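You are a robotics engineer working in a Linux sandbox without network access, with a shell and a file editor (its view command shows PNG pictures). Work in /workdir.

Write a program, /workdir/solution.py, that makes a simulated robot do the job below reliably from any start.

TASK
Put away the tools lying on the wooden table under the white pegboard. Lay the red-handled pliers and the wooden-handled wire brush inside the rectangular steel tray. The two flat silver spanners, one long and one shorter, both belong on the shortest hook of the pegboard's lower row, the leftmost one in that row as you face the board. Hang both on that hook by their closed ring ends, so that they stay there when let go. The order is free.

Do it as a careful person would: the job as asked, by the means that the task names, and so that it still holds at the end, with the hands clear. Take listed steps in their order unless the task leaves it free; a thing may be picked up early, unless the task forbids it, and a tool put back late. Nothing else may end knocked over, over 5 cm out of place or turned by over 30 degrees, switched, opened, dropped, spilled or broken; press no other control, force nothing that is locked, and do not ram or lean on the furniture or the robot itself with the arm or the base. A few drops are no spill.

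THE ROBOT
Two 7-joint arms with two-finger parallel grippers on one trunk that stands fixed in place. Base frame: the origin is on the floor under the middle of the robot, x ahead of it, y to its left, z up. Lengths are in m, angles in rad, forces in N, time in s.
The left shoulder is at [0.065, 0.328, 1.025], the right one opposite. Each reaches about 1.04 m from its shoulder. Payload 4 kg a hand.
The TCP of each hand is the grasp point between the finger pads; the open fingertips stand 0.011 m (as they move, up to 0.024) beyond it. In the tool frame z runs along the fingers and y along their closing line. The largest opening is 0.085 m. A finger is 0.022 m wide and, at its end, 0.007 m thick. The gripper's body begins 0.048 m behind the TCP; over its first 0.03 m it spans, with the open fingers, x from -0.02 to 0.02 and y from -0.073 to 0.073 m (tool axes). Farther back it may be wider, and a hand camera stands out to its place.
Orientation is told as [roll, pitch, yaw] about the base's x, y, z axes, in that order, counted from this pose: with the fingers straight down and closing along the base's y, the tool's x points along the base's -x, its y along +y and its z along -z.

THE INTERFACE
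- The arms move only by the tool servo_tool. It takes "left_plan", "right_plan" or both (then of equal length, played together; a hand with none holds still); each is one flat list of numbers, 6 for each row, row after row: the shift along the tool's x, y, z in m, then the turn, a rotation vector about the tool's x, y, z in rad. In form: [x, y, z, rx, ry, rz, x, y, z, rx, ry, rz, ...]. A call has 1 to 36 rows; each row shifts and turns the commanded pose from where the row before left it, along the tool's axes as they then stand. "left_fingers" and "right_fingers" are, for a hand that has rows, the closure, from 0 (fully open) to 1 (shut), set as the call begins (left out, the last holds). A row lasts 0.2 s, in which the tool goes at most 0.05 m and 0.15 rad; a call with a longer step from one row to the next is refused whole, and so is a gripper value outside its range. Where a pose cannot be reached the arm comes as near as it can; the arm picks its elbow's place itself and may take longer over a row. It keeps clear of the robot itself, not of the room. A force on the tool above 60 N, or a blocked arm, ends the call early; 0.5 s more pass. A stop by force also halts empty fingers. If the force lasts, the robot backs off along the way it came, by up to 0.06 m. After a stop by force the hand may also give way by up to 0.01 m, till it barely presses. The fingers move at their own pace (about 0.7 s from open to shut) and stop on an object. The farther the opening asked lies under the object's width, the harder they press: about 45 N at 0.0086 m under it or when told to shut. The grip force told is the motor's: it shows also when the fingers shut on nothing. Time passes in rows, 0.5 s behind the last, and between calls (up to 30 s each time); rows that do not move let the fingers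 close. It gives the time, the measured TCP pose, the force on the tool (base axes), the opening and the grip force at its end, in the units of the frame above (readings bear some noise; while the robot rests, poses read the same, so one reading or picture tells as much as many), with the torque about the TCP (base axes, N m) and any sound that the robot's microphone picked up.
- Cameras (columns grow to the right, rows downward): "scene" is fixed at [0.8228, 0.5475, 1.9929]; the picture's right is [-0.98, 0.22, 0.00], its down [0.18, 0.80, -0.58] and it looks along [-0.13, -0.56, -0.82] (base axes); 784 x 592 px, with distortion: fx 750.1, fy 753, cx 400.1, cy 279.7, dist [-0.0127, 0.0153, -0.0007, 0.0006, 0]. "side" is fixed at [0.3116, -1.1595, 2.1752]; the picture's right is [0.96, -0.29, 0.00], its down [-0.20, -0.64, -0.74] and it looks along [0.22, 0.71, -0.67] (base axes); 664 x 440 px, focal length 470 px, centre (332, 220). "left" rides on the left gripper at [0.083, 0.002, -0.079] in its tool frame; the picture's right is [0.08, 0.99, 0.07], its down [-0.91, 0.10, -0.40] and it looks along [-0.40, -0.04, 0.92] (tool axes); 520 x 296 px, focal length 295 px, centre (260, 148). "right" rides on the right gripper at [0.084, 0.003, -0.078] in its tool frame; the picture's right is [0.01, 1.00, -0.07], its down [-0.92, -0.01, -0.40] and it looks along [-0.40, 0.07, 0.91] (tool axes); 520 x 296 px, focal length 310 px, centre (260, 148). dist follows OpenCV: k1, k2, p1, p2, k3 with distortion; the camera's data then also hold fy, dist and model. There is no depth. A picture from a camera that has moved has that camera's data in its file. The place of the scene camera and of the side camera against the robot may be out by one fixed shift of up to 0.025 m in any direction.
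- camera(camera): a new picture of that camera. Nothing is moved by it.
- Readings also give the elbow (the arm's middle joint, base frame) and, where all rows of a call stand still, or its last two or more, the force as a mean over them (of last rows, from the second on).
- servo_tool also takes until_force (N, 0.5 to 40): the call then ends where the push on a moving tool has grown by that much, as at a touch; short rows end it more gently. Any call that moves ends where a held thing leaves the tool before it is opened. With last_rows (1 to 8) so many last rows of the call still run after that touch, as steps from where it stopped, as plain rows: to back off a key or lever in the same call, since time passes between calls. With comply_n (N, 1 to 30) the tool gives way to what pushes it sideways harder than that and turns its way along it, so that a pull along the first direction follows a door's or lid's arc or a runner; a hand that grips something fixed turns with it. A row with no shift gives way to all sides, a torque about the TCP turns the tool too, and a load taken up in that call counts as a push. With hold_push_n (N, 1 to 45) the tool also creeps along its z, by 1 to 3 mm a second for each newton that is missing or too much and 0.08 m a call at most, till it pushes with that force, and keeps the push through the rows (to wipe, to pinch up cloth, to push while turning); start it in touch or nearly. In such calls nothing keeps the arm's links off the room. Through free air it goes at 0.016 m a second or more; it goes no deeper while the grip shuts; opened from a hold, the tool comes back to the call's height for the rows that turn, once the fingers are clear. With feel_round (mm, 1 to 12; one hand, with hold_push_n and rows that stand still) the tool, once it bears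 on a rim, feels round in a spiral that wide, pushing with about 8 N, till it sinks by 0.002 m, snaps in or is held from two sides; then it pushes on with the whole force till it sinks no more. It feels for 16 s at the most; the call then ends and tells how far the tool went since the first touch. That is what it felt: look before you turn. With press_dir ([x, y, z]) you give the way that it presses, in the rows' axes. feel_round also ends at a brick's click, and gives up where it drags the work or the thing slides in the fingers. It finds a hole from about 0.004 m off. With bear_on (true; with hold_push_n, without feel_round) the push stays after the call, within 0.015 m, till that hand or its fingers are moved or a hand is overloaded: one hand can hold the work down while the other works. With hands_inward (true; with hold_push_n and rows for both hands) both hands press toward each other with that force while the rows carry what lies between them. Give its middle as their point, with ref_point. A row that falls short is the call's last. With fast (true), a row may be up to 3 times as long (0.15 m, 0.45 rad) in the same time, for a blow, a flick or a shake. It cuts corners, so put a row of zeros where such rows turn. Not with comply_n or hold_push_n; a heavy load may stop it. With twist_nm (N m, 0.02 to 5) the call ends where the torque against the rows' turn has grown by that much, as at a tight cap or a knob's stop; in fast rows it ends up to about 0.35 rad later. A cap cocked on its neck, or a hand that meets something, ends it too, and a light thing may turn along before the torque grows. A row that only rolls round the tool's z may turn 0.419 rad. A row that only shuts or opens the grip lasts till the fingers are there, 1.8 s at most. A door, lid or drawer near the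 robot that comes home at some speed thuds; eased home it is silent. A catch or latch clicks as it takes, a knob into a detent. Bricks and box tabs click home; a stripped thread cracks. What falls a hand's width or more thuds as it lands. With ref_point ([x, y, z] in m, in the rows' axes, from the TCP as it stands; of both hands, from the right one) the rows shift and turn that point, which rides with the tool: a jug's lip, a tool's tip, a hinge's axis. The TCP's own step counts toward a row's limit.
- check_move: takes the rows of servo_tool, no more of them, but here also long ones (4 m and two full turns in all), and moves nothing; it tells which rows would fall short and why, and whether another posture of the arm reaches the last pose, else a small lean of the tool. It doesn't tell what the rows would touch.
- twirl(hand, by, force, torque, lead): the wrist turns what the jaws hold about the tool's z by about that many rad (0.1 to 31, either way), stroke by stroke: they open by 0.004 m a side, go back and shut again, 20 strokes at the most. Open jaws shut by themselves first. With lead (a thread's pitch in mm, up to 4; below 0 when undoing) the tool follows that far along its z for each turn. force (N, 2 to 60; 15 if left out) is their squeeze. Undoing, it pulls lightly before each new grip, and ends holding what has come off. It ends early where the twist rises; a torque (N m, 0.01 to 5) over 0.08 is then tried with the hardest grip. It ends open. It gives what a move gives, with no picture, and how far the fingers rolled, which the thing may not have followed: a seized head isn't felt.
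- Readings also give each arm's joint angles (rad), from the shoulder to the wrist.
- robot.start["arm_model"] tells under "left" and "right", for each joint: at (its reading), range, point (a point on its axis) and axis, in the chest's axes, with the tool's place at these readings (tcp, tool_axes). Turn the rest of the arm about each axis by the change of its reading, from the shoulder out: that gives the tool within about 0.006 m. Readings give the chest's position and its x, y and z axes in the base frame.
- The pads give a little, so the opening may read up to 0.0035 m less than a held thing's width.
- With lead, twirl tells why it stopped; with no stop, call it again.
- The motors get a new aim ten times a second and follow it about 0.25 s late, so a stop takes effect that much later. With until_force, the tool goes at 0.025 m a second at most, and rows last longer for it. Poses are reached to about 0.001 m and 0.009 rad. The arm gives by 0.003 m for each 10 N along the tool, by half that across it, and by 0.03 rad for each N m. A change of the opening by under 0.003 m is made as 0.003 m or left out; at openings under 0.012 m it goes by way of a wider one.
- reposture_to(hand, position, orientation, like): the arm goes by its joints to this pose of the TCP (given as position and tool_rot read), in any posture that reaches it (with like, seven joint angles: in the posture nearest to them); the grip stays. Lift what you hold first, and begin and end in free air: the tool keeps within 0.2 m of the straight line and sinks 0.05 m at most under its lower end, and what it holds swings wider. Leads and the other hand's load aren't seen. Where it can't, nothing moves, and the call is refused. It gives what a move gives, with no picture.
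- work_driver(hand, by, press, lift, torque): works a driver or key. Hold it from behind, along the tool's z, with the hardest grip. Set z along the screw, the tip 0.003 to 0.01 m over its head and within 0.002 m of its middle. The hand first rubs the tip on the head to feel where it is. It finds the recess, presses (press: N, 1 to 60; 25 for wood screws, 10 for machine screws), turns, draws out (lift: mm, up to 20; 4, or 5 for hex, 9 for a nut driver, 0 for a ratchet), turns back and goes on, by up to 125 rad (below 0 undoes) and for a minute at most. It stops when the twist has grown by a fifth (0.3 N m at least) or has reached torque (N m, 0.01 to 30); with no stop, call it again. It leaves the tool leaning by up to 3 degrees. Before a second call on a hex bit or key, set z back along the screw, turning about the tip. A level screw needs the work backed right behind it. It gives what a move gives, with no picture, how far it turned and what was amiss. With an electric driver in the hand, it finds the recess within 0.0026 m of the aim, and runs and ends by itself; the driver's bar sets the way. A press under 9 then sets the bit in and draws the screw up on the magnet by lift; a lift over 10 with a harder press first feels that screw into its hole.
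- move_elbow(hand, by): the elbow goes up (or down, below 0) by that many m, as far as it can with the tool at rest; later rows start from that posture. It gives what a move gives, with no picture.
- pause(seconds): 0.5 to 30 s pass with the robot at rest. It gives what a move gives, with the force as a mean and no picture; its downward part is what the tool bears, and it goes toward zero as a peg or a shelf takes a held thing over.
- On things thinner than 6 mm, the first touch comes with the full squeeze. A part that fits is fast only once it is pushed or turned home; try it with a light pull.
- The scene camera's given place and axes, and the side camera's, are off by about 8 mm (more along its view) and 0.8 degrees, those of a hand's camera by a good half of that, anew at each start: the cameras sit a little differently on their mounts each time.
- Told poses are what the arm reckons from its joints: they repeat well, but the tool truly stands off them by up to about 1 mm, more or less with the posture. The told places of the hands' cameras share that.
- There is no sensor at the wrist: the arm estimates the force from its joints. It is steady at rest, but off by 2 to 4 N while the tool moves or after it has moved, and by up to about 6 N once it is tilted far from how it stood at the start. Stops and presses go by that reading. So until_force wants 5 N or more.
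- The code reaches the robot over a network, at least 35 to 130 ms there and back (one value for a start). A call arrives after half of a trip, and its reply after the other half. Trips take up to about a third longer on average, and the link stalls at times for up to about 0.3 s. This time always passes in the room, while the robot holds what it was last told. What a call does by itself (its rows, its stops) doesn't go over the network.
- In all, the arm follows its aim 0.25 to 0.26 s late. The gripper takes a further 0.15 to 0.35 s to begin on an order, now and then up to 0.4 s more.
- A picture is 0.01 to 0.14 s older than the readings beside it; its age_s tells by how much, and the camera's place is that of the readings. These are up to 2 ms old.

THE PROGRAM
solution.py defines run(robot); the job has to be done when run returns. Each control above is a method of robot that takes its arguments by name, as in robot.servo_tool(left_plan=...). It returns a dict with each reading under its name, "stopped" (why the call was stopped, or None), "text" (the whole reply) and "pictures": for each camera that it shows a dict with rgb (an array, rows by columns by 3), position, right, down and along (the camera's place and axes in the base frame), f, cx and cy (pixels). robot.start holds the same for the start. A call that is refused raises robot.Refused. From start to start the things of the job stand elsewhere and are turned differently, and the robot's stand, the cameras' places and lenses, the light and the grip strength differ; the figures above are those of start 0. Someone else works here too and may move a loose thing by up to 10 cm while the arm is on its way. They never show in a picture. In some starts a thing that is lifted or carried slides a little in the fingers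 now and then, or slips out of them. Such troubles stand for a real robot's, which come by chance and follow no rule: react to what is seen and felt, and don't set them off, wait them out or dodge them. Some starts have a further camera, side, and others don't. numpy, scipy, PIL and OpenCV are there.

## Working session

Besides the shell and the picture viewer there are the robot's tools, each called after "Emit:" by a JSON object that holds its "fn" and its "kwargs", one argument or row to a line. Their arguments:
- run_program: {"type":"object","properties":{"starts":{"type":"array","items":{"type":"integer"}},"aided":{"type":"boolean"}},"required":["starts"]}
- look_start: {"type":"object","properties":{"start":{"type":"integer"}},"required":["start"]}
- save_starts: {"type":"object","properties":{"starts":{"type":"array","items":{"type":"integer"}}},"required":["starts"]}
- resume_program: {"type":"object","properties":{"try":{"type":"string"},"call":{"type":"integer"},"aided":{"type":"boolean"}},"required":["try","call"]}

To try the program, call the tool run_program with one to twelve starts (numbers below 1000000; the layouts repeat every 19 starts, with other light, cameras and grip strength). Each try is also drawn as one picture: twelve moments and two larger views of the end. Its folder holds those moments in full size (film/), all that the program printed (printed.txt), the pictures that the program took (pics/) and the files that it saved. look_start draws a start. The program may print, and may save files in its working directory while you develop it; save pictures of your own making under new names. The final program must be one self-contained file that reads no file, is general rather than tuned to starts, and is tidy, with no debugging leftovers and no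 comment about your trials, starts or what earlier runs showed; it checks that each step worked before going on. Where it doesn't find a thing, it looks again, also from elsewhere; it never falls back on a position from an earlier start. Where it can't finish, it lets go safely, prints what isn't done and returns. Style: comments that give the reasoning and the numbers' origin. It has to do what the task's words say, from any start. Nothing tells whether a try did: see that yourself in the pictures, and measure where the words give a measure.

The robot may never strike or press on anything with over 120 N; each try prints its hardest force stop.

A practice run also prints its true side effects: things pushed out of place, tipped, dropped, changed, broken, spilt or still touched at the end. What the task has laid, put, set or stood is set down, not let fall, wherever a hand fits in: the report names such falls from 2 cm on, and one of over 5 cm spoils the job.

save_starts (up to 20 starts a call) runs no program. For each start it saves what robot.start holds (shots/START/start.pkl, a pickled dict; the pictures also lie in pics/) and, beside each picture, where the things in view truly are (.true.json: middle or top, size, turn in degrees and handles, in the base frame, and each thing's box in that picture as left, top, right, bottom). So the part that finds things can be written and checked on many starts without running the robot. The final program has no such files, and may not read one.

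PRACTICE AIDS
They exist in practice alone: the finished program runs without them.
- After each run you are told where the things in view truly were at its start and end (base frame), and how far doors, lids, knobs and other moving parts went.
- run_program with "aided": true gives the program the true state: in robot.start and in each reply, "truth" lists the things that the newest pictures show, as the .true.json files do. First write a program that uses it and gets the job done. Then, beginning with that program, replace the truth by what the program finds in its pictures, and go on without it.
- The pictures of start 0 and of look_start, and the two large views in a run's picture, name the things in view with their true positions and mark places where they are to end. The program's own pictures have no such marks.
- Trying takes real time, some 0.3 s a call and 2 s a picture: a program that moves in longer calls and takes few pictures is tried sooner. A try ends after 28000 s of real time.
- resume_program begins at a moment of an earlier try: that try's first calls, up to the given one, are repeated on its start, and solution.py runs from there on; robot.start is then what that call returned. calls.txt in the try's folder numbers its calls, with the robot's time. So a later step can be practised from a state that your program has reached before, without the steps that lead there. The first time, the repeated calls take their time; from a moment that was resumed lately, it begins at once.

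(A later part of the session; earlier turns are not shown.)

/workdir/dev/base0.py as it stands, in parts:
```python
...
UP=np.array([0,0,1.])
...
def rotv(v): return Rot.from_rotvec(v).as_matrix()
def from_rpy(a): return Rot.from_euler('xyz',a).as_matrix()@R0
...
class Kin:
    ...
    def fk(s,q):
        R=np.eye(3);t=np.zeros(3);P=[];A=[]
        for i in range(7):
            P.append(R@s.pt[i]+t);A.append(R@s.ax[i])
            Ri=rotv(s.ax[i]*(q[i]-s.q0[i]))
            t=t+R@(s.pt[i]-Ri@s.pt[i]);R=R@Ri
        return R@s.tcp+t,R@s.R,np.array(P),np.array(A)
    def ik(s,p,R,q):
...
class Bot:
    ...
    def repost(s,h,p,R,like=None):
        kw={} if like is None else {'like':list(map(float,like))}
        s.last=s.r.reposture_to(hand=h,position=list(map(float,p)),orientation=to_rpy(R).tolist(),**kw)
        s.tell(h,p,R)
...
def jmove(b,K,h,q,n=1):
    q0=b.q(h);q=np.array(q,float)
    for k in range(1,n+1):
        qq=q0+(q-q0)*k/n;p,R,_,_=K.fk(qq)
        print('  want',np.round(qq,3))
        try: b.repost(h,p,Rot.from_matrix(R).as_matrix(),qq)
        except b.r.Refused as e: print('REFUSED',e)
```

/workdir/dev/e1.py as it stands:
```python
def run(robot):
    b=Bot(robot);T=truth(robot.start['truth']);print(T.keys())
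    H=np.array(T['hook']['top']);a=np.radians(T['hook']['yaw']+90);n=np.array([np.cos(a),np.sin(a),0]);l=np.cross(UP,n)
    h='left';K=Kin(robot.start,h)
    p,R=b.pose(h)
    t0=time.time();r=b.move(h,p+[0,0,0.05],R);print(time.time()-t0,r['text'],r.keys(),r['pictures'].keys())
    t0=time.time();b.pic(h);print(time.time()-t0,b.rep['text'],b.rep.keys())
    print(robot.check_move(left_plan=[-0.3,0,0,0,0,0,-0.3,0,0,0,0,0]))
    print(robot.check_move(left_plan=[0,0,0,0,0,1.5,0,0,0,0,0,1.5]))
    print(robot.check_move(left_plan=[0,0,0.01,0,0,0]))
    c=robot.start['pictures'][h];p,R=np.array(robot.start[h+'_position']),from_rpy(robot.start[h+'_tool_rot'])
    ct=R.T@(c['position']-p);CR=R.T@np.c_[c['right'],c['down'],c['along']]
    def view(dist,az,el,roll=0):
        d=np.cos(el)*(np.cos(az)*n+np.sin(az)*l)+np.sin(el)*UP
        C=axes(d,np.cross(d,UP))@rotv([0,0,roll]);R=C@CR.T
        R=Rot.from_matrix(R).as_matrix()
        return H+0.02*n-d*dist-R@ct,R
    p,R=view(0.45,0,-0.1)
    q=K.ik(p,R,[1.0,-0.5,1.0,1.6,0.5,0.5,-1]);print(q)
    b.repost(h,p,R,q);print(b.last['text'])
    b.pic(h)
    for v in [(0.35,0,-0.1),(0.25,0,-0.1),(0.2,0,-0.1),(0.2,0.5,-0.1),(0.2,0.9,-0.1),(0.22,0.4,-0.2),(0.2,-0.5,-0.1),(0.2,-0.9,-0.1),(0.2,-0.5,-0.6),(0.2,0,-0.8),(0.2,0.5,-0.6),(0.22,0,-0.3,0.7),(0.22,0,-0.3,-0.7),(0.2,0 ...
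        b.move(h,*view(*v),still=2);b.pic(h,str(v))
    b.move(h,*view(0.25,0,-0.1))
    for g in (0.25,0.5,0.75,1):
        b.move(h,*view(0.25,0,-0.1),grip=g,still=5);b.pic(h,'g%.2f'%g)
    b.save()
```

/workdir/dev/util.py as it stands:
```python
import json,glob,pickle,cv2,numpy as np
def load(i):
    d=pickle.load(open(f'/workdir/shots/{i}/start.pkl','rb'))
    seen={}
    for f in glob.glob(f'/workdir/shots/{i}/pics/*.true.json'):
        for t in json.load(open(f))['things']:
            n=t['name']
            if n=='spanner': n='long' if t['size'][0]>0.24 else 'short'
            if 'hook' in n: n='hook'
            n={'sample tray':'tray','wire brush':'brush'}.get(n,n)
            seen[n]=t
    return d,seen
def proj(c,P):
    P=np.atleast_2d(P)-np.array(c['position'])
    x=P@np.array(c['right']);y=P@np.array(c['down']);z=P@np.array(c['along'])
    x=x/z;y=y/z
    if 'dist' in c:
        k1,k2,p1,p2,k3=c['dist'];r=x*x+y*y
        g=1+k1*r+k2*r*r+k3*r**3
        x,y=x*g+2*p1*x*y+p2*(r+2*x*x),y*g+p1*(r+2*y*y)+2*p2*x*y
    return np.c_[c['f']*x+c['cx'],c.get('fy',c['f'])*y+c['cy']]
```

```bash
cd /workdir; head -12 runs/004_start0/printed.txt | cut -c1-220
```

```text
[ 2.20213602 -0.8954899   0.90296927  1.61664141  0.75845749  2.04204
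  2.0183108 ]
  want [ 2.202 -0.895  0.903  1.617  0.758  2.042  2.018]
t 1.1 left p [0.3736 0.335  1.1288] err [ 0.1  0.1 -0.1] [-0.002  0.    -0.   ] q [ 1.979 -0.667  1.1    1.62   0.604  1.815  2.323] F [0.1, 0.2, 0.3] w 0.0853 None
t 3.9 left p [0.3735 0.335  1.1289] err [0. 0. 0.] [0. 0. 0.] q [ 1.979 -0.667  1.1    1.62   0.602  1.815  2.325] F [0.1, 0.1, 0.1] w 0.0853 None
t 5.5 left p [0.4733 0.3351 1.1287] err [-0.2  0.1 -0.2] [0.    0.002 0.   ] q [ 2.279 -0.728  1.381  1.347  0.749  1.864  2.443] F [-0.7, 0.0, -1.1] w 0.0853 None
t 7.0 left p [0.373  0.3352 1.1288] err [-0.5  0.2 -0.1] [ 0.003 -0.002  0.   ] q [ 1.976 -0.66   1.1    1.623  0.602  1.812  2.327] F [2.3, -1.3, -1.1] w 0.0853 None
  want [ 2.6   0.   -0.5   1.6   0.    1.55  1.57]
t 11.9 left p [-0.2457  0.3205  1.1267] err [ 0.2  0.5 -0.2] [-0.002 -0.003 -0.001] q [ 2.524  0.005 -0.581  1.597  0.003  1.552  1.566] F [-0.8, -2.3, -1.1] w 0.0853 None
  want [ 0.5   0.   -2.6   1.6   0.    1.55  1.57]
t 17.7 left p [-0.2462  0.3402  1.127 ] err [ 0.1 -0.3  0.1] [-0.002 -0.003  0.001] q [ 1.04  -0.024 -2.046  1.588 -0.021  1.553  1.583] F [0.3, -1.7, -0.5] w 0.0853 None
  want [ 0.4   0.4  -2.7   1.2   0.    1.55  1.57]
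```

```bash
cd /workdir/dev; python3 - <<'E'
s=open('e1.py').read()
a=s.index("    t0=time.time();r=b.move");b=s.index("    c=robot.start['pictures']")
s=s[:a]+s[b:]
s=s.replace("""    q=K.ik(p,R,[1.0,-0.5,1.0,1.6,0.5,0.5,-1]);print(q)
    b.repost(h,p,R,q);print(b.last['text'])
""","""    jmove(b,K,h,[0,0,0,1.55,0,1.55,1.57])
    q=K.ik(p,R,[0,-0.5,0,2.0,0,0.2,-1.57]);print(q)
    jmove(b,K,h,q,3)
""")
open('e1.py','w').write(s)
from base0 import *
from util import load
d,t=load(1);K=Kin(d,'left')
for u in np.linspace(0,1,6):
    p,R,P,A=K.fk(K.q0+(np.array([0,0,0,1.55,0,1.55,1.57])-K.q0)*u);print(p.round(3),R.round(2).T.tolist())
E
cat base0.py e1.py > ../solution.py
```

```text
[0.374 0.336 1.129] [[-1.0, -0.0, -0.0], [-0.0, 1.0, 0.0], [0.0, 0.0, -1.0]]
[0.35  0.345 1.172] [[-0.94, -0.33, -0.1], [-0.33, 0.94, -0.05], [0.11, -0.01, -0.99]]
[0.336 0.338 1.194] [[-0.78, -0.6, -0.15], [-0.6, 0.8, -0.08], [0.17, 0.03, -0.99]]
[0.341 0.326 1.193] [[-0.57, -0.81, -0.15], [-0.81, 0.58, -0.1], [0.16, 0.07, -0.98]]
[0.36  0.32  1.174] [[-0.3, -0.95, -0.1], [-0.95, 0.31, -0.09], [0.11, 0.06, -0.99]]
[0.387 0.328 1.143] [[0.0, -1.0, 0.0], [-1.0, -0.0, -0.04], [0.04, -0.0, -1.0]]
```

Emit:
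{"fn": "run_program", "kwargs": {
  "starts": [5],
  "aided": true
}}

```text
start 5: the program ran to its end; ended at 53 s after 42 calls; force stops 0; side effects: none; picture: runs/005_start5/film.png
truly, at the start (base frame, m): pliers middle [0.68, 0.048, 0.765], turned -63.0 degrees; sample tray middle [0.931, -0.13, 0.78], turned -175.0 degrees; wire brush middle [0.795, 0.234, 0.778], turned -41.0 degrees; spanner middle [0.59, 0.291, 0.763], turned -137.0 degrees; bottom left pegboard hook top [0.752, 0.723, 1.42], turned -47.0 degrees; spanner middle [0.706, 0.168, 0.762], turned -62.0 degrees; intake form middle [0.42, 0.428, 0.758], its own corners [[0.295, 0.402, 0.758], [0.403, 0.301, 0.758], [0.546, 0.455, 0.758], [0.437, 0.556, 0.758]], 100% lying open
truly, at the end (base frame, m): pliers middle [0.68, 0.048, 0.765], turned -63.0 degrees; sample tray middle [0.931, -0.13, 0.78], turned -175.0 degrees; wire brush middle [0.795, 0.234, 0.778], turned -41.0 degrees; spanner middle [0.59, 0.291, 0.763], turned -137.0 degrees; bottom left pegboard hook top [0.752, 0.723, 1.42], turned -47.0 degrees; spanner middle [0.706, 0.168, 0.762], turned -62.0 degrees; paint brush middle [0.884, 0.603, 1.518], turned -137.0 degrees
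03 1.3944] err [-12.7   1.3  -0.2] [ 0.004  0.001 -0.112] q [-3.058 -1.208 -1.426  0.293  0.227  1.162 -1.265] F [4.5, -2.0, -3.5] w 0.0853 None
t 25.4 left p [0.7167 0.6275 1.4083] err [-0.1 -0.5 -0.2] [-0.006 -0.     0.004] q [-2.639 -1.037 -1.41   1.189  0.309  0.298 -1.311] F [5.3, -0.3, -3.2] w 0.0853 None
t 27.8 left p [0.6784 0.7017 1.3966] err [  6.8 -11.8   2. ] [-0.008  0.011  0.135] q [-3.056 -0.84  -1.587  1.59   0.333 -1.183 -1.37 ] F [3.9, -1.1, -1.8] w 0.0853 None
t 28.6 left p [0.6787 0.7014 1.3968] err [  8.6 -51.    2.2] [-0.006  0.015  0.535] q [-3.056 -0.84  -1.585  1.588  0.335 -1.182 -1.37 ] F [3.7, -1.1, -1.7] w 0.0853 None
t 29.3 left p [0.6787 0.7019 1.3993] err [  7.3 -11.6 -45.4] [ 0.139 -0.43   0.126] q [-3.06  -0.84  -1.548  1.569  0.391 -1.185 -1.431] F [2.1, -0.2, -1.5] w 0.0853 None
t 32.4 left p [0.698  0.6763 1.4618] err [-1.2  1.  -1.8] [ 0.014 -0.025 -0.016] q [-3.06  -0.658 -1.456  0.703  1.958 -1.031 -2.946] F [2.8, -1.0, -2.3] w 0.0853 None
t 33.8 left p [0.7065 0.6682 1.4571] err [-28.2  24.2  12.4] [-0.122  0.07  -0.4  ] q [-3.049 -0.852 -0.962  0.703  1.609 -1.168 -3.065] F [1.7, -0.1, -1.3] w 0.0853 None
t 36.6 left p [0.6644 0.6747 1.4297] err [-0.4  1.   0.6] [ 0.008 -0.003  0.003] q [-2.96  -0.892 -1.101  1.442  0.829 -1.185 -1.349] F [3.2, -1.6, -0.3] w 0.0853 None
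t 40.3 left p [0.6957 0.6404 1.4276] err [ 0.5 -0.1 -0. ] [-0.005  0.004  0.002] q [-2.704 -0.569 -2.032  1.192  1.08   0.464 -2.196] F [2.0, -1.6, -1.2] w 0.0853 None
t 44.1 left p [0.7066 0.6823 1.359 ] err [-0.5 -0.5  0.4] [ 0.001 -0.    -0.003] q [-3.056 -1.691 -0.948  1.517 -0.698 -0.517 -1.428] F [2.2, -0.6, -2.1] w 0.0853 None
t 45.8 left p [0.658 0.637 1.399] err [ 0.1  0.2 -0.6] [-0.002  0.003  0.002] q [-2.628 -1.    -1.286  1.73   0.202 -0.654 -1.3  ] F [3.7, -0.7, -3.1] w 0.0853 None
t 47.6 left p [0.6582 0.6373 1.4   ] err [0.3 0.5 0.4] [ 0.003 -0.004 -0.001] q [-2.634 -1.005 -1.285  1.731  0.19  -0.661 -1.3  ] F [3.6, -1.9, -2.8] w 0.0644 None
t 49.4 left p [0.6581 0.6365 1.4   ] err [ 0.2 -0.3  0.4] [ 0.004 -0.003 -0.   ] q [-2.63  -1.005 -1.283  1.731  0.19  -0.661 -1.299] F [3.8, -1.0, -3.1] w 0.0425 None
t 51.1 left p [0.6577 0.6366 1.3995] err [-0.2 -0.2 -0.1] [-0.006  0.003  0.002] q [-2.625 -0.995 -1.286  1.731  0.206 -0.653 -1.3  ] F [4.3, -0.8, -3.1] w 0.0212 None
t 53.0 left p [0.6578 0.6375 1.3993] err [-0.1  0.7 -0.3] [ 0.004  0.003 -0.001] q [-2.632 -1.002 -1.285  1.733  0.199 -0.663 -1.297] F [5.1, -1.7, -3.0] w 0.0 None
```

```bash
cd /workdir; head -18 runs/005_start5/printed.txt | cut -c1-200; ls runs/005_start5; cd dev; python3 -c "
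from util import *
L=pickle.load(open('../runs/005_start5/log.pkl','rb'))
ims=[c['rgb'][...,::-1].copy() for c in L]
for k,im in enumerate(ims): cv2.putText(im,str(k),(5,20),0,.7,(0,0,255),2)
while len(ims)%4: ims.append(ims[0]*0)
cv2.imwrite('a.png',np.vstack([np.hstack(ims[k:k+4]) for k in range(0,len(ims),4)]))
"
```

```text
dict_keys(['pliers', 'tray', 'brush', 'long', 'hook', 'short', 'intake form'])
  want [0.   0.   0.   1.55 0.   1.55 1.57]
t 5.5 left p [0.3869 0.3284 1.1431] err [-0.2 -0.3  0.4] [-0.003  0.001  0.001] q [ 0.124 -0.003  0.126  1.553 -0.002  1.552  1.571] F [1.2, -1.4, -0.7] w 0.0853 None
[-2.05200915 -0.98429593 -0.84950071  2.11311474  0.50693414 -0.63271754
 -1.35021714]
  want [-0.601 -0.33  -0.199  1.74   0.168  0.824  0.597]
t 9.1 left p [0.4344 0.515  1.2849] err [ 0.5 -0.2  0.6] [ 0.003 -0.001  0.003] q [-0.56  -0.328 -0.183  1.742  0.208  0.826  0.559] F [3.0, -1.8, -1.9] w 0.0853 None
  want [-1.327 -0.657 -0.524  1.926  0.337  0.096 -0.376]
t 14.4 left p [0.3986 0.537  1.4678] err [ 0.  -0.7 -0.1] [-0.    -0.001  0.002] q [-1.243 -0.628 -0.525  1.927  0.944  0.15  -0.955] F [3.3, 0.0, -2.8] w 0.0853 None
  want [-2.052 -0.984 -0.85   2.113  0.507 -0.633 -1.35 ]
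REFUSED it found no way there; nothing moved
t 16.6 left p [0.5851 0.5689 1.4096] err [-0.  -0.1 -0. ] [-0.002 -0.     0.001] q [-2.32  -0.904 -1.145  1.953  0.243 -0.653 -1.154] F [3.9, -0.4, -2.3] w 0.0853 None
t 18.2 left p [0.6577 0.637  1.399 ] err [-0.2  0.2 -0.6] [-0.003 -0.001 -0.004] q [-2.618 -0.953 -1.335  1.735  0.159 -0.656 -1.203] F [4.0, 0.9, -3.0] w 0.0853 None
t 19.6 left p [0.6945 0.6707 1.3947] err [ 0.2 -0.1  0.1] [ 0.005  0.001 -0.003] q [-2.752 -0.993 -1.407  1.597  0.112 -0.623 -1.215] F [3.4, -0.2, -1.6] w 0.0853 None
t 21.6 left p [0.7344 0.6438 1.3953] err [-0.3 -0.4  0.7] [-0.001  0.002  0.001] q [-2.766 -1.26  -1.199  1.075 -0.042  0.396 -1.21 ] F [3.9, 0.9, -2.8] w 0.0853 None
t 23.4 left p [0.7605 0.6403 1.3944] err [-12.7   1.3  -0.2] [ 0.004  0.001 -0.112] q [-3.058 -1.208 -1.426  0.293  0.227  1.162 -1.265] F [4.5, -2.0, -3.5] w 0.0853 None
t 25.4 left p [0.7167 0.6275 1.4083] err [-0.1 -0.5 -0.2] [-0.006 -0.     0.004] q [-2.639 -1.037 -1.41   1.189  0.309  0.298 -1.311] F [5.3, -0.3, -3.2] w 0.0853 None
t 27.8 left p [0.6784 0.7017 1.3966] err [  6.8 -11.8   2. ] [-0.008  0.011  0.135] q [-3.056 -0.84  -1.587  1.59   0.333 -1.183 -1.37 ] F [3.9, -1.1, -1.8] w 0.0853 None
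calls.txt
film
film.png
log.pkl
pics
printed.txt
solution.py
```

View /workdir/dev/a.png

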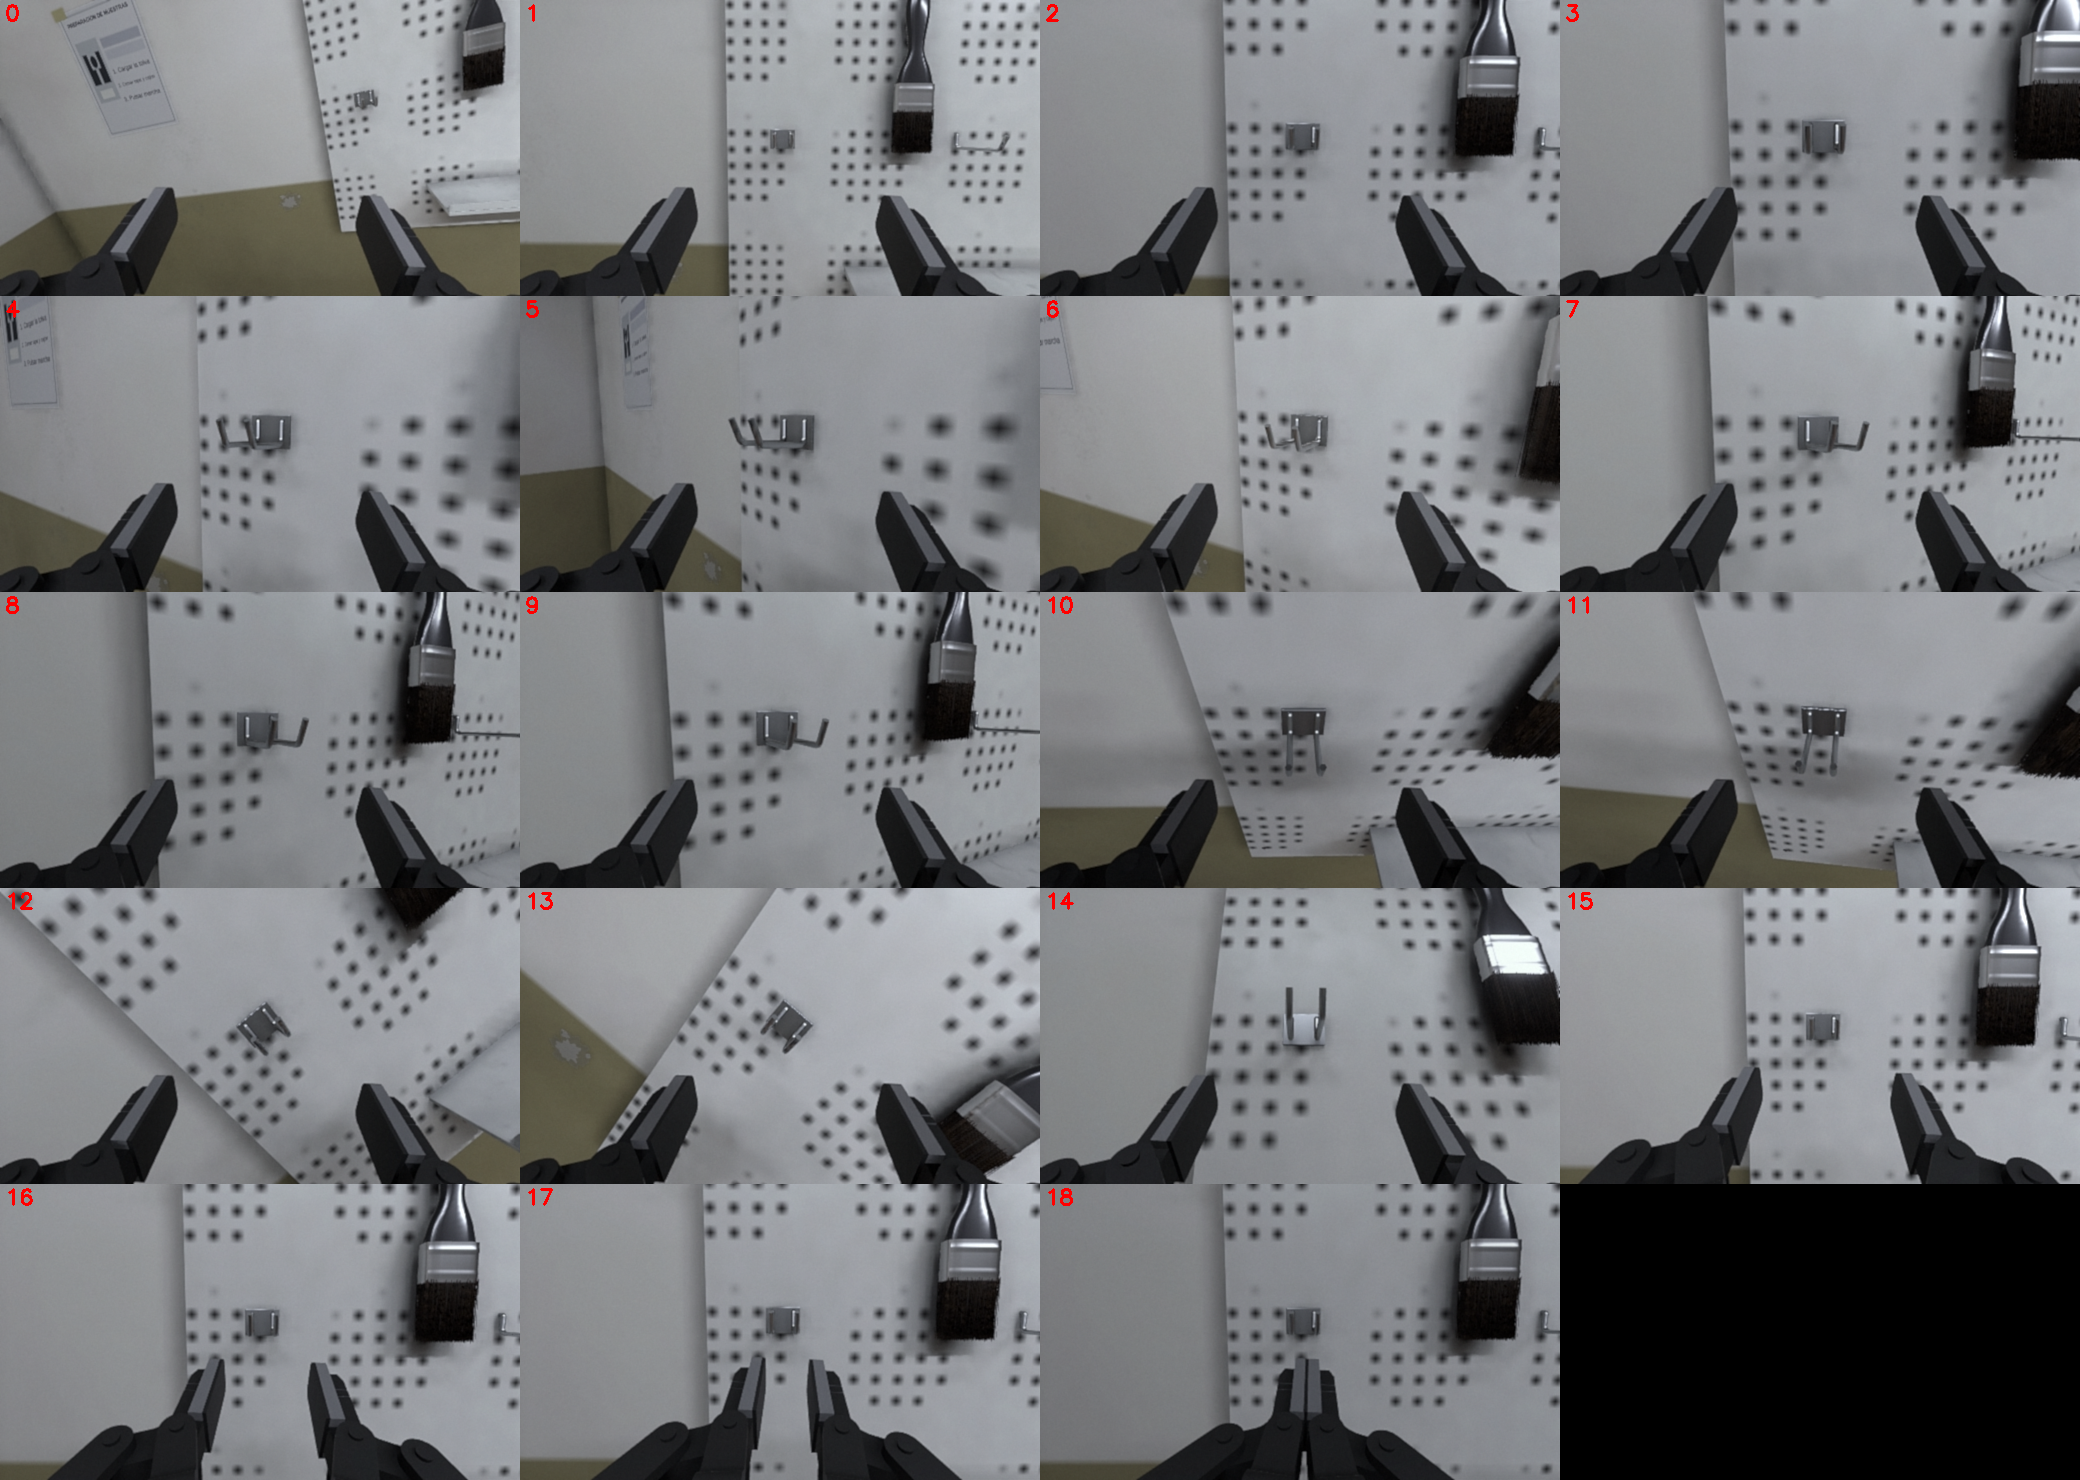

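```bash
cd /workdir/dev; cat > ba0.py <<'E'
from base0 import *
from scipy.optimize import least_squares
from scipy.spatial import cKDTree
from scipy import ndimage as ndi
def holes(rgb):
    g=cv2.GaussianBlur(rgb.astype(np.float32).mean(2),(0,0),0.8)
    bg=cv2.morphologyEx(g,cv2.MORPH_CLOSE,cv2.getStructuringElement(cv2.MORPH_ELLIPSE,(31,31)))
    d=1-g/bg
    n,lab,st,ce=cv2.connectedComponentsWithStats((d>0.2).astype(np.uint8))
    out=[]
    for i in range(1,n):
        x,y,w,h,a=st[i]
        if a<5 or a>500 or x<3 or y<3 or x+w>g.shape[1]-3 or y+h>g.shape[0]-3 or a<0.55*w*h or max(w,h)>2.5*min(w,h): continue
        s=np.s_[y-3:y+h+3,x-3:x+w+3];m=lab[s]==i
        rim=np.r_[g[s][0],g[s][-1],g[s][:,0],g[s][:,-1]]
        if d[s][m].max()<0.35 or rim.min()<0.72*rim.max() or rim.mean()<60: continue
        cy,cx=ndi.center_of_mass((d[s]-0.2)*m);out.append([x-3+cx,y-3+cy])
    return np.array(out)
def tool(c):
    h=c['cam'];return np.array(c['read'][h+'_position']),from_rpy(c['read'][h+'_tool_rot'])
def camR(c): return Rot.from_matrix(np.c_[c['right'],c['down'],c['along']]).as_matrix()
def ba(L,H,yaw,usef=False):
    uv=[holes(c['rgb']) for c in L];N=len(L)
    CR=np.array([camR(c) for c in L]);CP=np.array([c['position'] for c in L])
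    vi=np.concatenate([[i]*len(u) for i,u in enumerate(uv)]).astype(int);UV=np.vstack(uv)
    def cams(x):
        e=x[9:].reshape(N,6)
        R=CR@rotv(x[3:6])@rotv(e[:,3:]);P=CP+CR@x[:3]+e[:,:3]
        return P,R
    def plane(x):
        P,R=cams(x);a=yaw+x[6];n=np.array([np.cos(a),np.sin(a),0]);l=np.cross(UP,n)
        d=np.einsum('kij,kj->ki',R[vi],np.c_[(UV-[260,148])/(L[0]['f']*(1+x[8])),np.ones(len(UV))])
        t=((H-P[vi])@n+0.05+x[7])/(d@n);X=P[vi]+d*t[:,None]-H
        return np.c_[X@l,X[:,2]],t
    x=np.zeros(9+6*N)
    for rad in (0.008,0.006,0.003):
        X,t=plane(x);ids=-np.ones(len(X),int);cen=[]
        for k in np.argsort(t):
            if t[k]>0.5 or t[k]<0: continue
            if cen:
                dd=np.linalg.norm(np.array(cen)-X[k],axis=1);j=dd.argmin()
                if dd[j]<rad: ids[k]=j;continue
                if dd[j]<0.014: continue
            ids[k]=len(cen);cen.append(X[k])
        cnt=np.bincount(ids[ids>=0]);ok=(ids>=0)&(cnt[ids]>=2)
        def res(x):
            X,t=plane(x);X=X[ok];w=L[0]['f']/t[ok];i=ids[ok]
            M=np.c_[np.bincount(i,X[:,0]*w*w),np.bincount(i,X[:,1]*w*w)]/np.maximum(np.bincount(i,w*w),1e-9)[:,None]
            return np.r_[((X-M[i])*w[:,None]/0.2).ravel(),x[:3]/0.005,x[3:6]/0.008,x[8]/(0.05 if usef else 1e-5),(x[9:].reshape(N,6)/([0.0004]*3+[0.001]*3)).ravel()]
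        r=least_squares(res,x,loss='soft_l1',f_scale=2,x_scale=1e-3,max_nfev=15);x=r.x
    sd=np.sqrt(np.diag(np.linalg.inv(r.jac.T@r.jac)))
    print('n',ok.sum(),'med px',np.median(np.abs(r.fun[:2*ok.sum()]))*0.2,'x',(x[:9]*1e3).round(2),'sd',(sd[:9]*1e3).round(2))
    return x,cams(x)
if __name__=='__main__':
    np.set_printoptions(suppress=True,linewidth=200)
    L=pickle.load(open('../runs/005_start5/log.pkl','rb'))
    H=np.array([0.752,0.723,1.42]);yaw=np.radians(43)
    ba(L[1:16],H,yaw,True)
    ba(L[1:16:2],H,yaw);ba(L[2:16:2],H,yaw)
    x,(P,R)=ba(L[1:],H,yaw)
    print((x[9:].reshape(-1,6)*1e3).round(2))
    for c in L[:4]:
        p,Rt=tool(c);print(Rt.T@(c['position']-p),c['age_s'])
    pickle.dump((x,P,R),open('ba5.pkl','wb'))
E
time python3 ba0.py
```

```text
n 435 med px 0.05713912583050965 x [ -3.92   1.72   4.44 -14.81   7.54  -8.96  15.15 -16.15  -1.19] sd [0.57 0.76 1.18 0.9  1.49 1.66 2.03 0.74 2.75]
n 230 med px 0.07432840983713798 x [ -0.4    6.38  24.28 -12.65  14.16  -9.82  21.87   3.16  -0.  ] sd [1.08 0.97 1.58 1.24 2.68 2.54 3.19 1.3  0.01]
n 236 med px 0.018848551586425517 x [ -4.1    1.25   1.07 -16.22   2.46  -5.88   2.65 -16.85  -0.  ] sd [0.49 0.46 1.77 0.73 1.15 1.16 1.21 0.46 0.01]
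n 690 med px 0.026557756797482568 x [ -4.1    1.32   0.24 -15.02   3.29  -4.9    3.28 -17.45  -0.  ] sd [0.36 0.35 0.77 0.57 0.86 0.93 0.97 0.37 0.01]
[[ 0.68 -0.38  0.25  0.03 -1.58  0.24]
 [ 0.19 -0.24  0.2   0.29 -0.01  0.16]
 [ 0.19 -0.18  0.19  0.22  0.01 -0.18]
 [-0.34  0.1  -0.29 -0.7  -0.45 -0.58]
 [-0.42  0.33 -0.05 -0.61 -0.91 -1.3 ]
 [-0.13 -0.15 -0.23 -0.2  -0.01 -0.83]
 [-0.75  1.26  0.08  0.98  8.34  0.78]
 [-0.64  1.22  0.11  0.99  8.43  0.86]
 [-0.45  1.26 -0.04  1.24  8.6   1.08]
 [ 0.28 -0.67 -0.06 -0.19 -0.63 -0.51]
 [ 0.26 -0.5  -0.35 -0.71 -0.62 -0.06]
 [ 0.42 -0.28 -0.08  0.13 -1.4   0.47]
 [ 0.16  0.03  0.05 -0.8  -0.05 -0.8 ]
 [ 0.09  0.4   0.29 -0.94 -0.72  0.46]
 [ 0.02 -0.19  0.03 -0.12  0.08 -0.03]
 [ 0.08 -0.17 -0.08 -0.02  0.05  0.09]
 [ 0.08 -0.24 -0.05  0.07 -0.07 -0.13]
 [ 0.06 -0.14  0.02  0.3  -0.28  0.14]]
[ 0.07866813  0.00390838 -0.07777242] 0.017
[ 0.07877168  0.00374645 -0.07807482] 0.047
[ 0.07883056  0.00350921 -0.07823681] 0.031
[ 0.0789409   0.00330911 -0.07800868] 0.017
real	0m4.121s
user	0m7.453s
sys	0m0.088s
```

```bash
cd /workdir/dev; sed -i 's/@n+0.05+x\[7\]/@n+0.033+x[7]/' ba0.py; python3 ba0.py | head -24; cat > hk0.py <<'E'
from ba0 import *
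L=pickle.load(open('../runs/005_start5/log.pkl','rb'))[1:]
x,P,R=pickle.load(open('ba5.pkl','rb'))
H=np.array([0.752,0.723,1.42]);a=np.radians(43)+x[6];n=np.array([np.cos(a),np.sin(a),0]);l=np.cross(UP,n)
def pr(i,X):
    Y=(np.atleast_2d(X)-P[i])@R[i];return Y[:,:2]/Y[:,2:]*L[i]['f']+[260,148]
if __name__=='__main__':
  T=[]
  for i in (2,3,4,7,9,13):
    u=np.round(pr(i,H+[0,0,0.005])[0]);S=6
    im=cv2.warpAffine(L[i]['rgb'][...,::-1].copy(),np.array([[S,0,300-S*u[0]],[0,S,240-S*u[1]]]),(600,480),flags=cv2.INTER_CUBIC)
    im=cv2.convertScaleAbs(im,alpha=1.4)
    print(i,u);v=(pr(i,H)[0]-u)*S+[300,240];cv2.circle(im,tuple(v.astype(int)),3,(0,0,255))
    T.append(im)
  cv2.imwrite('a.png',np.vstack([np.hstack(T[:3]),np.hstack(T[3:])]))
E
python3 hk0.py
```

```text
n 664 med px 0.01801555980324618 x [ -3.79   1.18   0.91 -15.98   1.97  -5.79   3.13   0.39  -0.44] sd [0.32 0.34 0.66 0.49 0.83 0.76 0.91 0.31 0.91]
n 362 med px 0.01738486998632883 x [ -3.6    1.19   0.97 -15.61   1.74  -5.46   3.54   0.56  -0.  ] sd [0.46 0.54 0.76 0.69 1.3  1.06 1.46 0.41 0.01]
n 238 med px 0.019472629089461194 x [ -4.1    1.24   1.07 -16.22   2.44  -5.78   2.62   0.15  -0.  ] sd [0.49 0.46 1.77 0.73 1.15 1.12 1.2  0.46 0.01]
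n 770 med px 0.01810735591658303 x [ -3.79   1.17   0.95 -15.96   2.05  -5.8    3.17   0.36  -0.  ] sd [0.32 0.33 0.64 0.48 0.81 0.75 0.89 0.3  0.01]
[[ 0.06  0.24  0.49 -0.4   0.77  0.18]
 [ 0.02 -0.12  0.17  0.27  0.31  0.16]
 [ 0.06 -0.1   0.11  0.22 -0.06 -0.15]
 [-0.19  0.06 -0.39 -0.76 -0.16 -0.31]
 [-0.15  0.25 -0.17 -0.67 -0.25 -0.88]
 [-0.02 -0.15 -0.24 -0.22  0.31 -0.69]
 [-0.18  0.11  0.08  0.46 -0.16  0.54]
 [-0.07  0.06  0.12  0.45 -0.11  0.62]
 [ 0.06  0.02  0.09  0.25 -0.1   0.63]
 [ 0.19 -0.31  0.18  0.49  0.18 -0.42]
 [ 0.23 -0.25 -0.14 -0.06 -0.04 -0.07]
 [ 0.27 -0.05  0.09  0.24 -0.56  0.41]
 [ 0.09  0.12  0.02 -0.22 -0.   -0.81]
 [-0.06  0.6  -0.23 -0.41 -0.42  0.54]
 [-0.1  -0.13 -0.01 -0.11  0.14 -0.03]
 [-0.05 -0.09 -0.1  -0.07  0.18  0.08]
 [-0.06 -0.12 -0.06  0.05  0.15 -0.11]
 [-0.07 -0.05  0.    0.27 -0.11  0.13]]
[ 0.07866813  0.00390838 -0.07777242] 0.017
[ 0.07877168  0.00374645 -0.07807482] 0.047
2 [264. 138.]
3 [251. 137.]
4 [247. 137.]
7 [273. 140.]
9 [264. 158.]
13 [264. 128.]
```

View /workdir/dev/a.png

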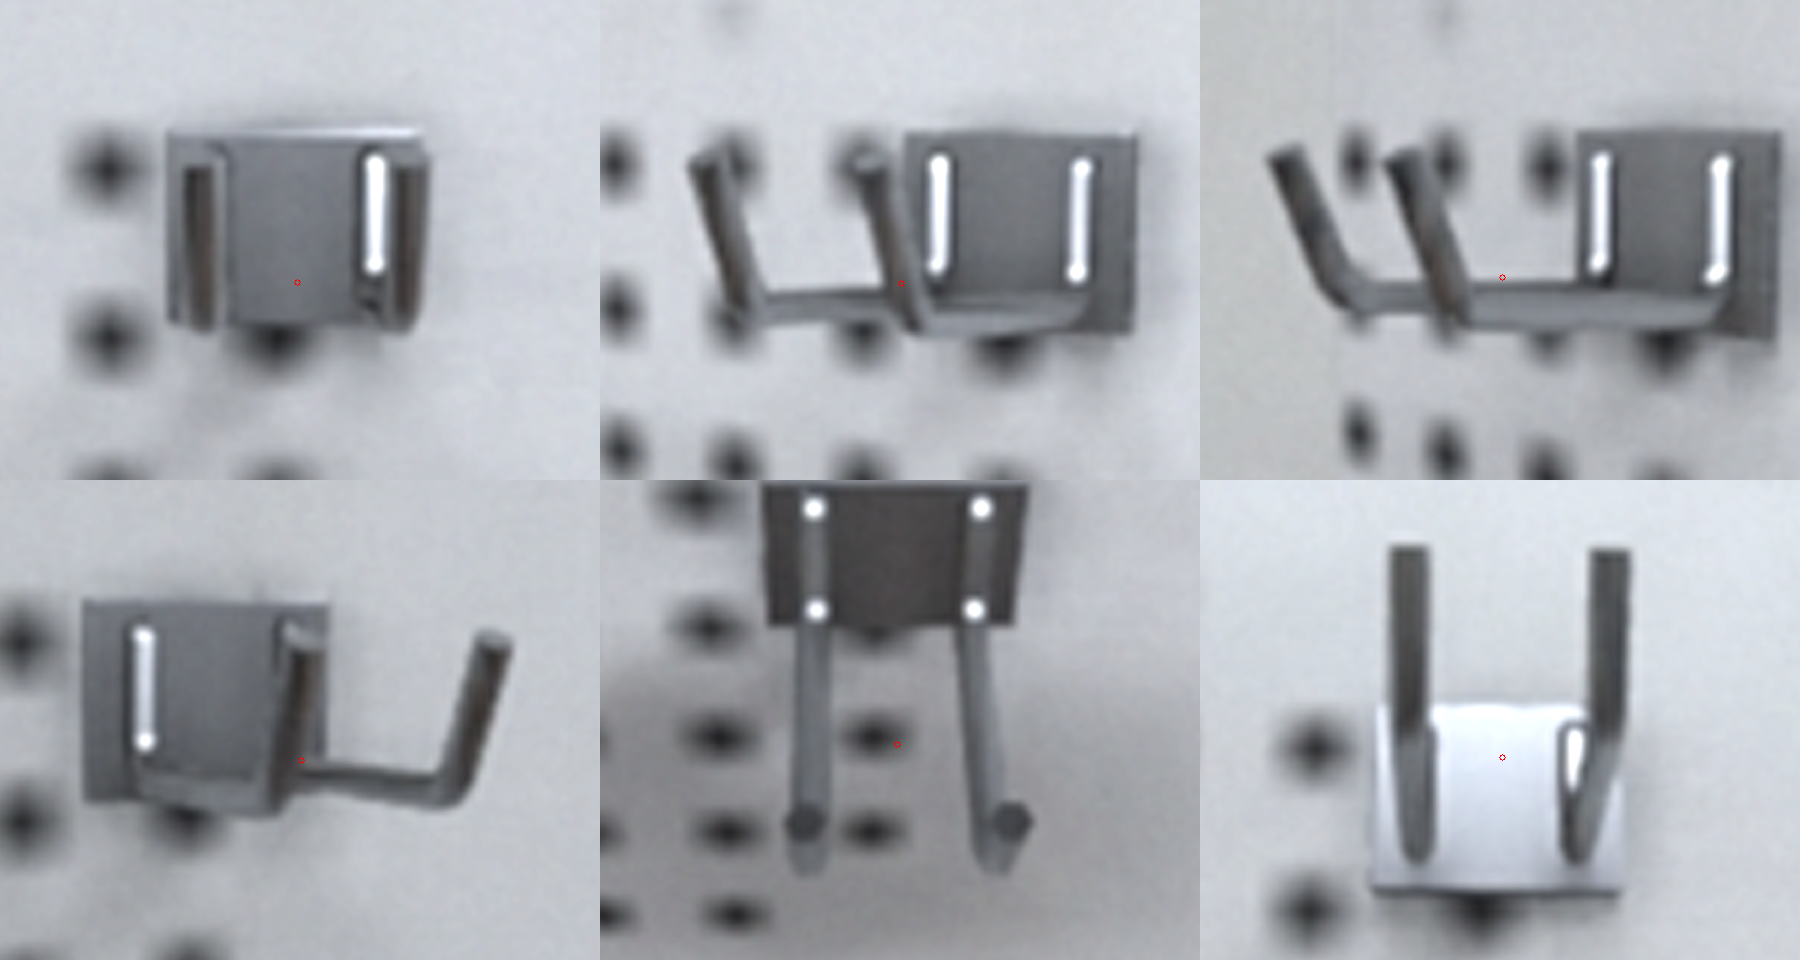

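```bash
cd /workdir/dev; cat > hk1.py <<'E'
from hk0 import *
np.set_printoptions(suppress=True)
tiles={2:(0,0,264,138),3:(600,0,251,137),4:(1200,0,247,137),7:(0,480,273,140),9:(600,480,264,158),13:(1200,480,264,128)}
def tri(name,obs):
    def res(X):
        r=[]
        for i,(u,v) in obs.items():
            ox,oy,cu,cv=tiles[i];r+=list(pr(i,H+X[0]*n+X[1]*l+X[2]*UP)[0]-[(u-ox-300)/6+cu,(v-oy-240)/6+cv])
        return r
    r=least_squares(res,np.zeros(3));print(name,(r.x*1e3).round(1),np.abs(r.fun).max().round(2))
tri('tipL',{3:(706,160),4:(1283,153),9:(805,822),13:(1408,549),7:(305,640)})
tri('tipR',{3:(868,160),4:(1404,156),9:(1012,822),13:(1611,552),7:(495,640)})
tri('bendL',{3:(748,308),4:(1349,298),9:(807,860),13:(1411,735)})
tri('bendR',{3:(915,322),4:(1463,314),9:(992,860),13:(1604,738),7:(450,793)})
tri('rootR',{3:(1076,305),4:(1712,308),13:(1577,852),9:(972,630)})
tri('plTL',{2:(167,131),3:(906,132),4:(1578,130),7:(83,600),13:(1378,704)})
tri('plTR',{2:(422,129),3:(1138,132),4:(1783,130),7:(328,603),13:(1616,706)})
tri('plBR',{3:(1134,335),4:(1776,342),9:(1014,626),13:(1620,892)})
tri('plBL',{2:(169,322),7:(85,801),9:(769,627),13:(1373,890)})
print('wire',39/6/L[0]['f']*((H-0.028*n+0.008*UP-P[13])@R[13][:,2]))
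E
python3 hk1.py
```

```text
tipL [-24.5  11.   15.5] 0.28
tipR [-24.7 -11.   15.5] 0.86
bendL [-15.8  11.1  -2.5] 0.79
bendR [-15.9 -11.   -2.5] 0.94
rootR [ 26.4 -11.6  -4.8] 0.65
plTL [31.2 17.8 18.5] 0.59
plTR [ 32.1 -18.3  18.7] 0.87
plBR [ 31.7 -18.1  -9.2] 0.66
plBL [31.  17.6 -9. ] 0.51
wire 0.00412137252940821
```

Emit:
{"fn": "save_starts", "kwargs": {
  "starts": [19,20,21,22,23,24,25,26,27,28,29,30,31,32,33,34,35,36,37,190000]
}}

```text
shots/19: start.pkl, pics/000_scene.true.json, pics/000_right.true.json, pics/000_left.true.json, pics/000_side.true.json
shots/20: start.pkl, pics/000_scene.true.json, pics/000_right.true.json, pics/000_left.true.json, pics/000_side.true.json
shots/21: start.pkl, pics/000_scene.true.json, pics/000_right.true.json, pics/000_left.true.json, pics/000_side.true.json
shots/22: start.pkl, pics/000_scene.true.json, pics/000_right.true.json, pics/000_left.true.json, pics/000_side.true.json
shots/23: start.pkl, pics/000_scene.true.json, pics/000_right.true.json, pics/000_left.true.json, pics/000_side.true.json
shots/24: start.pkl, pics/000_scene.true.json, pics/000_right.true.json, pics/000_left.true.json, pics/000_side.true.json
shots/25: start.pkl, pics/000_scene.true.json, pics/000_right.true.json, pics/000_left.true.json, pics/000_side.true.json
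shots/26: start.pkl, pics/000_scene.true.json, pics/000_right.true.json, pics/000_left.true.json, pics/000_side.true.json
shots/27: start.pkl, pics/000_scene.true.json, pics/000_right.true.json, pics/000_left.true.json, pics/000_side.true.json
shots/28: start.pkl, pics/000_scene.true.json, pics/000_right.true.json, pics/000_left.true.json, pics/000_side.true.json
shots/29: start.pkl, pics/000_scene.true.json, pics/000_right.true.json, pics/000_left.true.json, pics/000_side.true.json
shots/30: start.pkl, pics/000_scene.true.json, pics/000_right.true.json, pics/000_left.true.json, pics/000_side.true.json
shots/31: start.pkl, pics/000_scene.true.json, pics/000_right.true.json, pics/000_left.true.json, pics/000_side.true.json
shots/32: start.pkl, pics/000_scene.true.json, pics/000_right.true.json, pics/000_left.true.json, pics/000_side.true.json
shots/33: start.pkl, pics/000_scene.true.json, pics/000_right.true.json, pics/000_left.true.json, pics/000_side.true.json
shots/34: start.pkl, pics/000_scene.true.json, pics/000_right.true.json, pics/000_left.true.json, pics/000_side.true.json
shots/35: start.pkl, pics/000_scene.true.json, pics/000_right.true.json, pics/000_left.true.json, pics/000_side.true.json
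shots/36: start.pkl, pics/000_scene.true.json, pics/000_right.true.json, pics/000_left.true.json, pics/000_side.true.json
shots/37: start.pkl, pics/000_scene.true.json, pics/000_right.true.json, pics/000_left.true.json, pics/000_side.true.json
shots/190000: start.pkl, pics/000_scene.true.json, pics/000_right.true.json, pics/000_left.true.json, pics/000_side.true.json
```

```bash
cd /workdir/dev; python3 -c "
from util import *
from base0 import *
for i in (0,19,190000,1,20,11,30):
    d,t=load(i);print(i,list(d['pictures']),d['pictures']['scene']['position'],t['hook']['top'] if 'hook' in t else None,[(t[k]['centre'],t[k]['size'],t[k]['yaw']) for k in ('long','brush')])
A=[]
for i in list(range(38)):
    d,t=load(i)
    for h in ('left','right'):
        c=d['pictures'][h];R=from_rpy(d[h+'_tool_rot']);p=R.T@(c['position']-d[h+'_position']);a=R.T@c['along'];r=R.T@c['right']
        A.append([*p,np.degrees(np.arctan2(a[0],a[2])),np.degrees(a[1]),np.degrees(r[0]),c['f'],np.degrees(np.arctan2(a[0],a[2])+np.arctan(148/c['f']))])
np.set_printoptions(suppress=True,precision=3);print(np.min(A,0),np.max(A,0),sep='\n')
T=[]
for i,cam,h in ((4,'scene','left'),(11,'scene','right'),(14,'scene','right'),(12,'scene','right'),(15,'scene','right'),(9,'scene','left')):
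    d,t=load(i);c=d['pictures'][cam];p=np.array(d[h+'_position'])
    u=proj(c,p+[0,0,0.1])[0];S=0.0015**-1*np.linalg.norm(p-c['position'])/c['f']*2.2
    M=np.array([[S,0,250-S*u[0]],[0,S,250-S*u[1]]])
    im=cv2.warpAffine(c['rgb'][...,::-1].copy(),M,(500,500),flags=cv2.INTER_CUBIC)
    im=(255*(im/255)**0.6).astype(np.uint8)
    for x in (-0.08,-0.04,0,0.04,0.08,0.12):
        for z in (0,-0.05,-0.1,-0.15,-0.2):
            v=proj(c,p+[-x,0,-z])[0]*S+M[:,2];cv2.circle(im,tuple(v.astype(int)),2,(0,0,255) if x<0 else (0,255,0),-1)
    T.append(im)
cv2.imwrite('a.png',np.vstack([np.hstack(T[:3]),np.hstack(T[3:])]))
"
```

```text
0 ['scene', 'right', 'left', 'side'] [0.8228 0.5475 1.9929] [1.025, 0.258, 1.423] [([0.513, 0.017, 0.767], [0.264, 0.051, 0.014], 108.0), ([0.699, 0.032, 0.781], [0.266, 0.03, 0.04], -120.0)]
19 ['scene', 'right', 'left', 'side'] [0.739  0.7483 1.7897] [1.025, 0.258, 1.423] [([0.513, 0.017, 0.767], [0.264, 0.051, 0.014], 108.0), ([0.699, 0.032, 0.781], [0.266, 0.03, 0.04], -120.0)]
190000 ['scene', 'right', 'left', 'side'] [0.5025 0.7915 1.7259] [1.025, 0.258, 1.423] [([0.513, 0.017, 0.767], [0.264, 0.051, 0.014], 108.0), ([0.699, 0.032, 0.781], [0.266, 0.03, 0.04], -120.0)]
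1 ['scene', 'right', 'left', 'side'] [ 0.8929 -1.6112  2.1593] [0.783, 0.508, 1.427] [([0.563, -0.033, 0.771], [0.264, 0.051, 0.014], -60.0), ([0.791, 0.027, 0.785], [0.266, 0.03, 0.04], 129.0)]
20 ['scene', 'right', 'left', 'side'] [ 1.0731 -0.8816  1.8008] [0.783, 0.508, 1.427] [([0.563, -0.033, 0.771], [0.264, 0.051, 0.014], -60.0), ([0.791, 0.027, 0.785], [0.266, 0.03, 0.04], 129.0)]
11 ['scene', 'right', 'left', 'side'] [0.523  0.2808 2.1139] [0.933, -0.536, 1.427] [([0.406, -0.45, 0.771], [0.264, 0.051, 0.014], 53.0), ([0.512, -0.591, 0.785], [0.266, 0.03, 0.04], 51.0)]
30 ['scene', 'right', 'left', 'side'] [1.0779 0.2043 1.8803] [0.933, -0.536, 1.427] [([0.406, -0.45, 0.771], [0.264, 0.051, 0.014], 53.0), ([0.512, -0.591, 0.785], [0.266, 0.03, 0.04], 51.0)]
[  0.075  -0.006  -0.082 -30.396  -3.887  -5.409 245.6    -4.053]
[  0.088   0.006  -0.074 -20.693   4.16    6.016 309.8    10.264]
```

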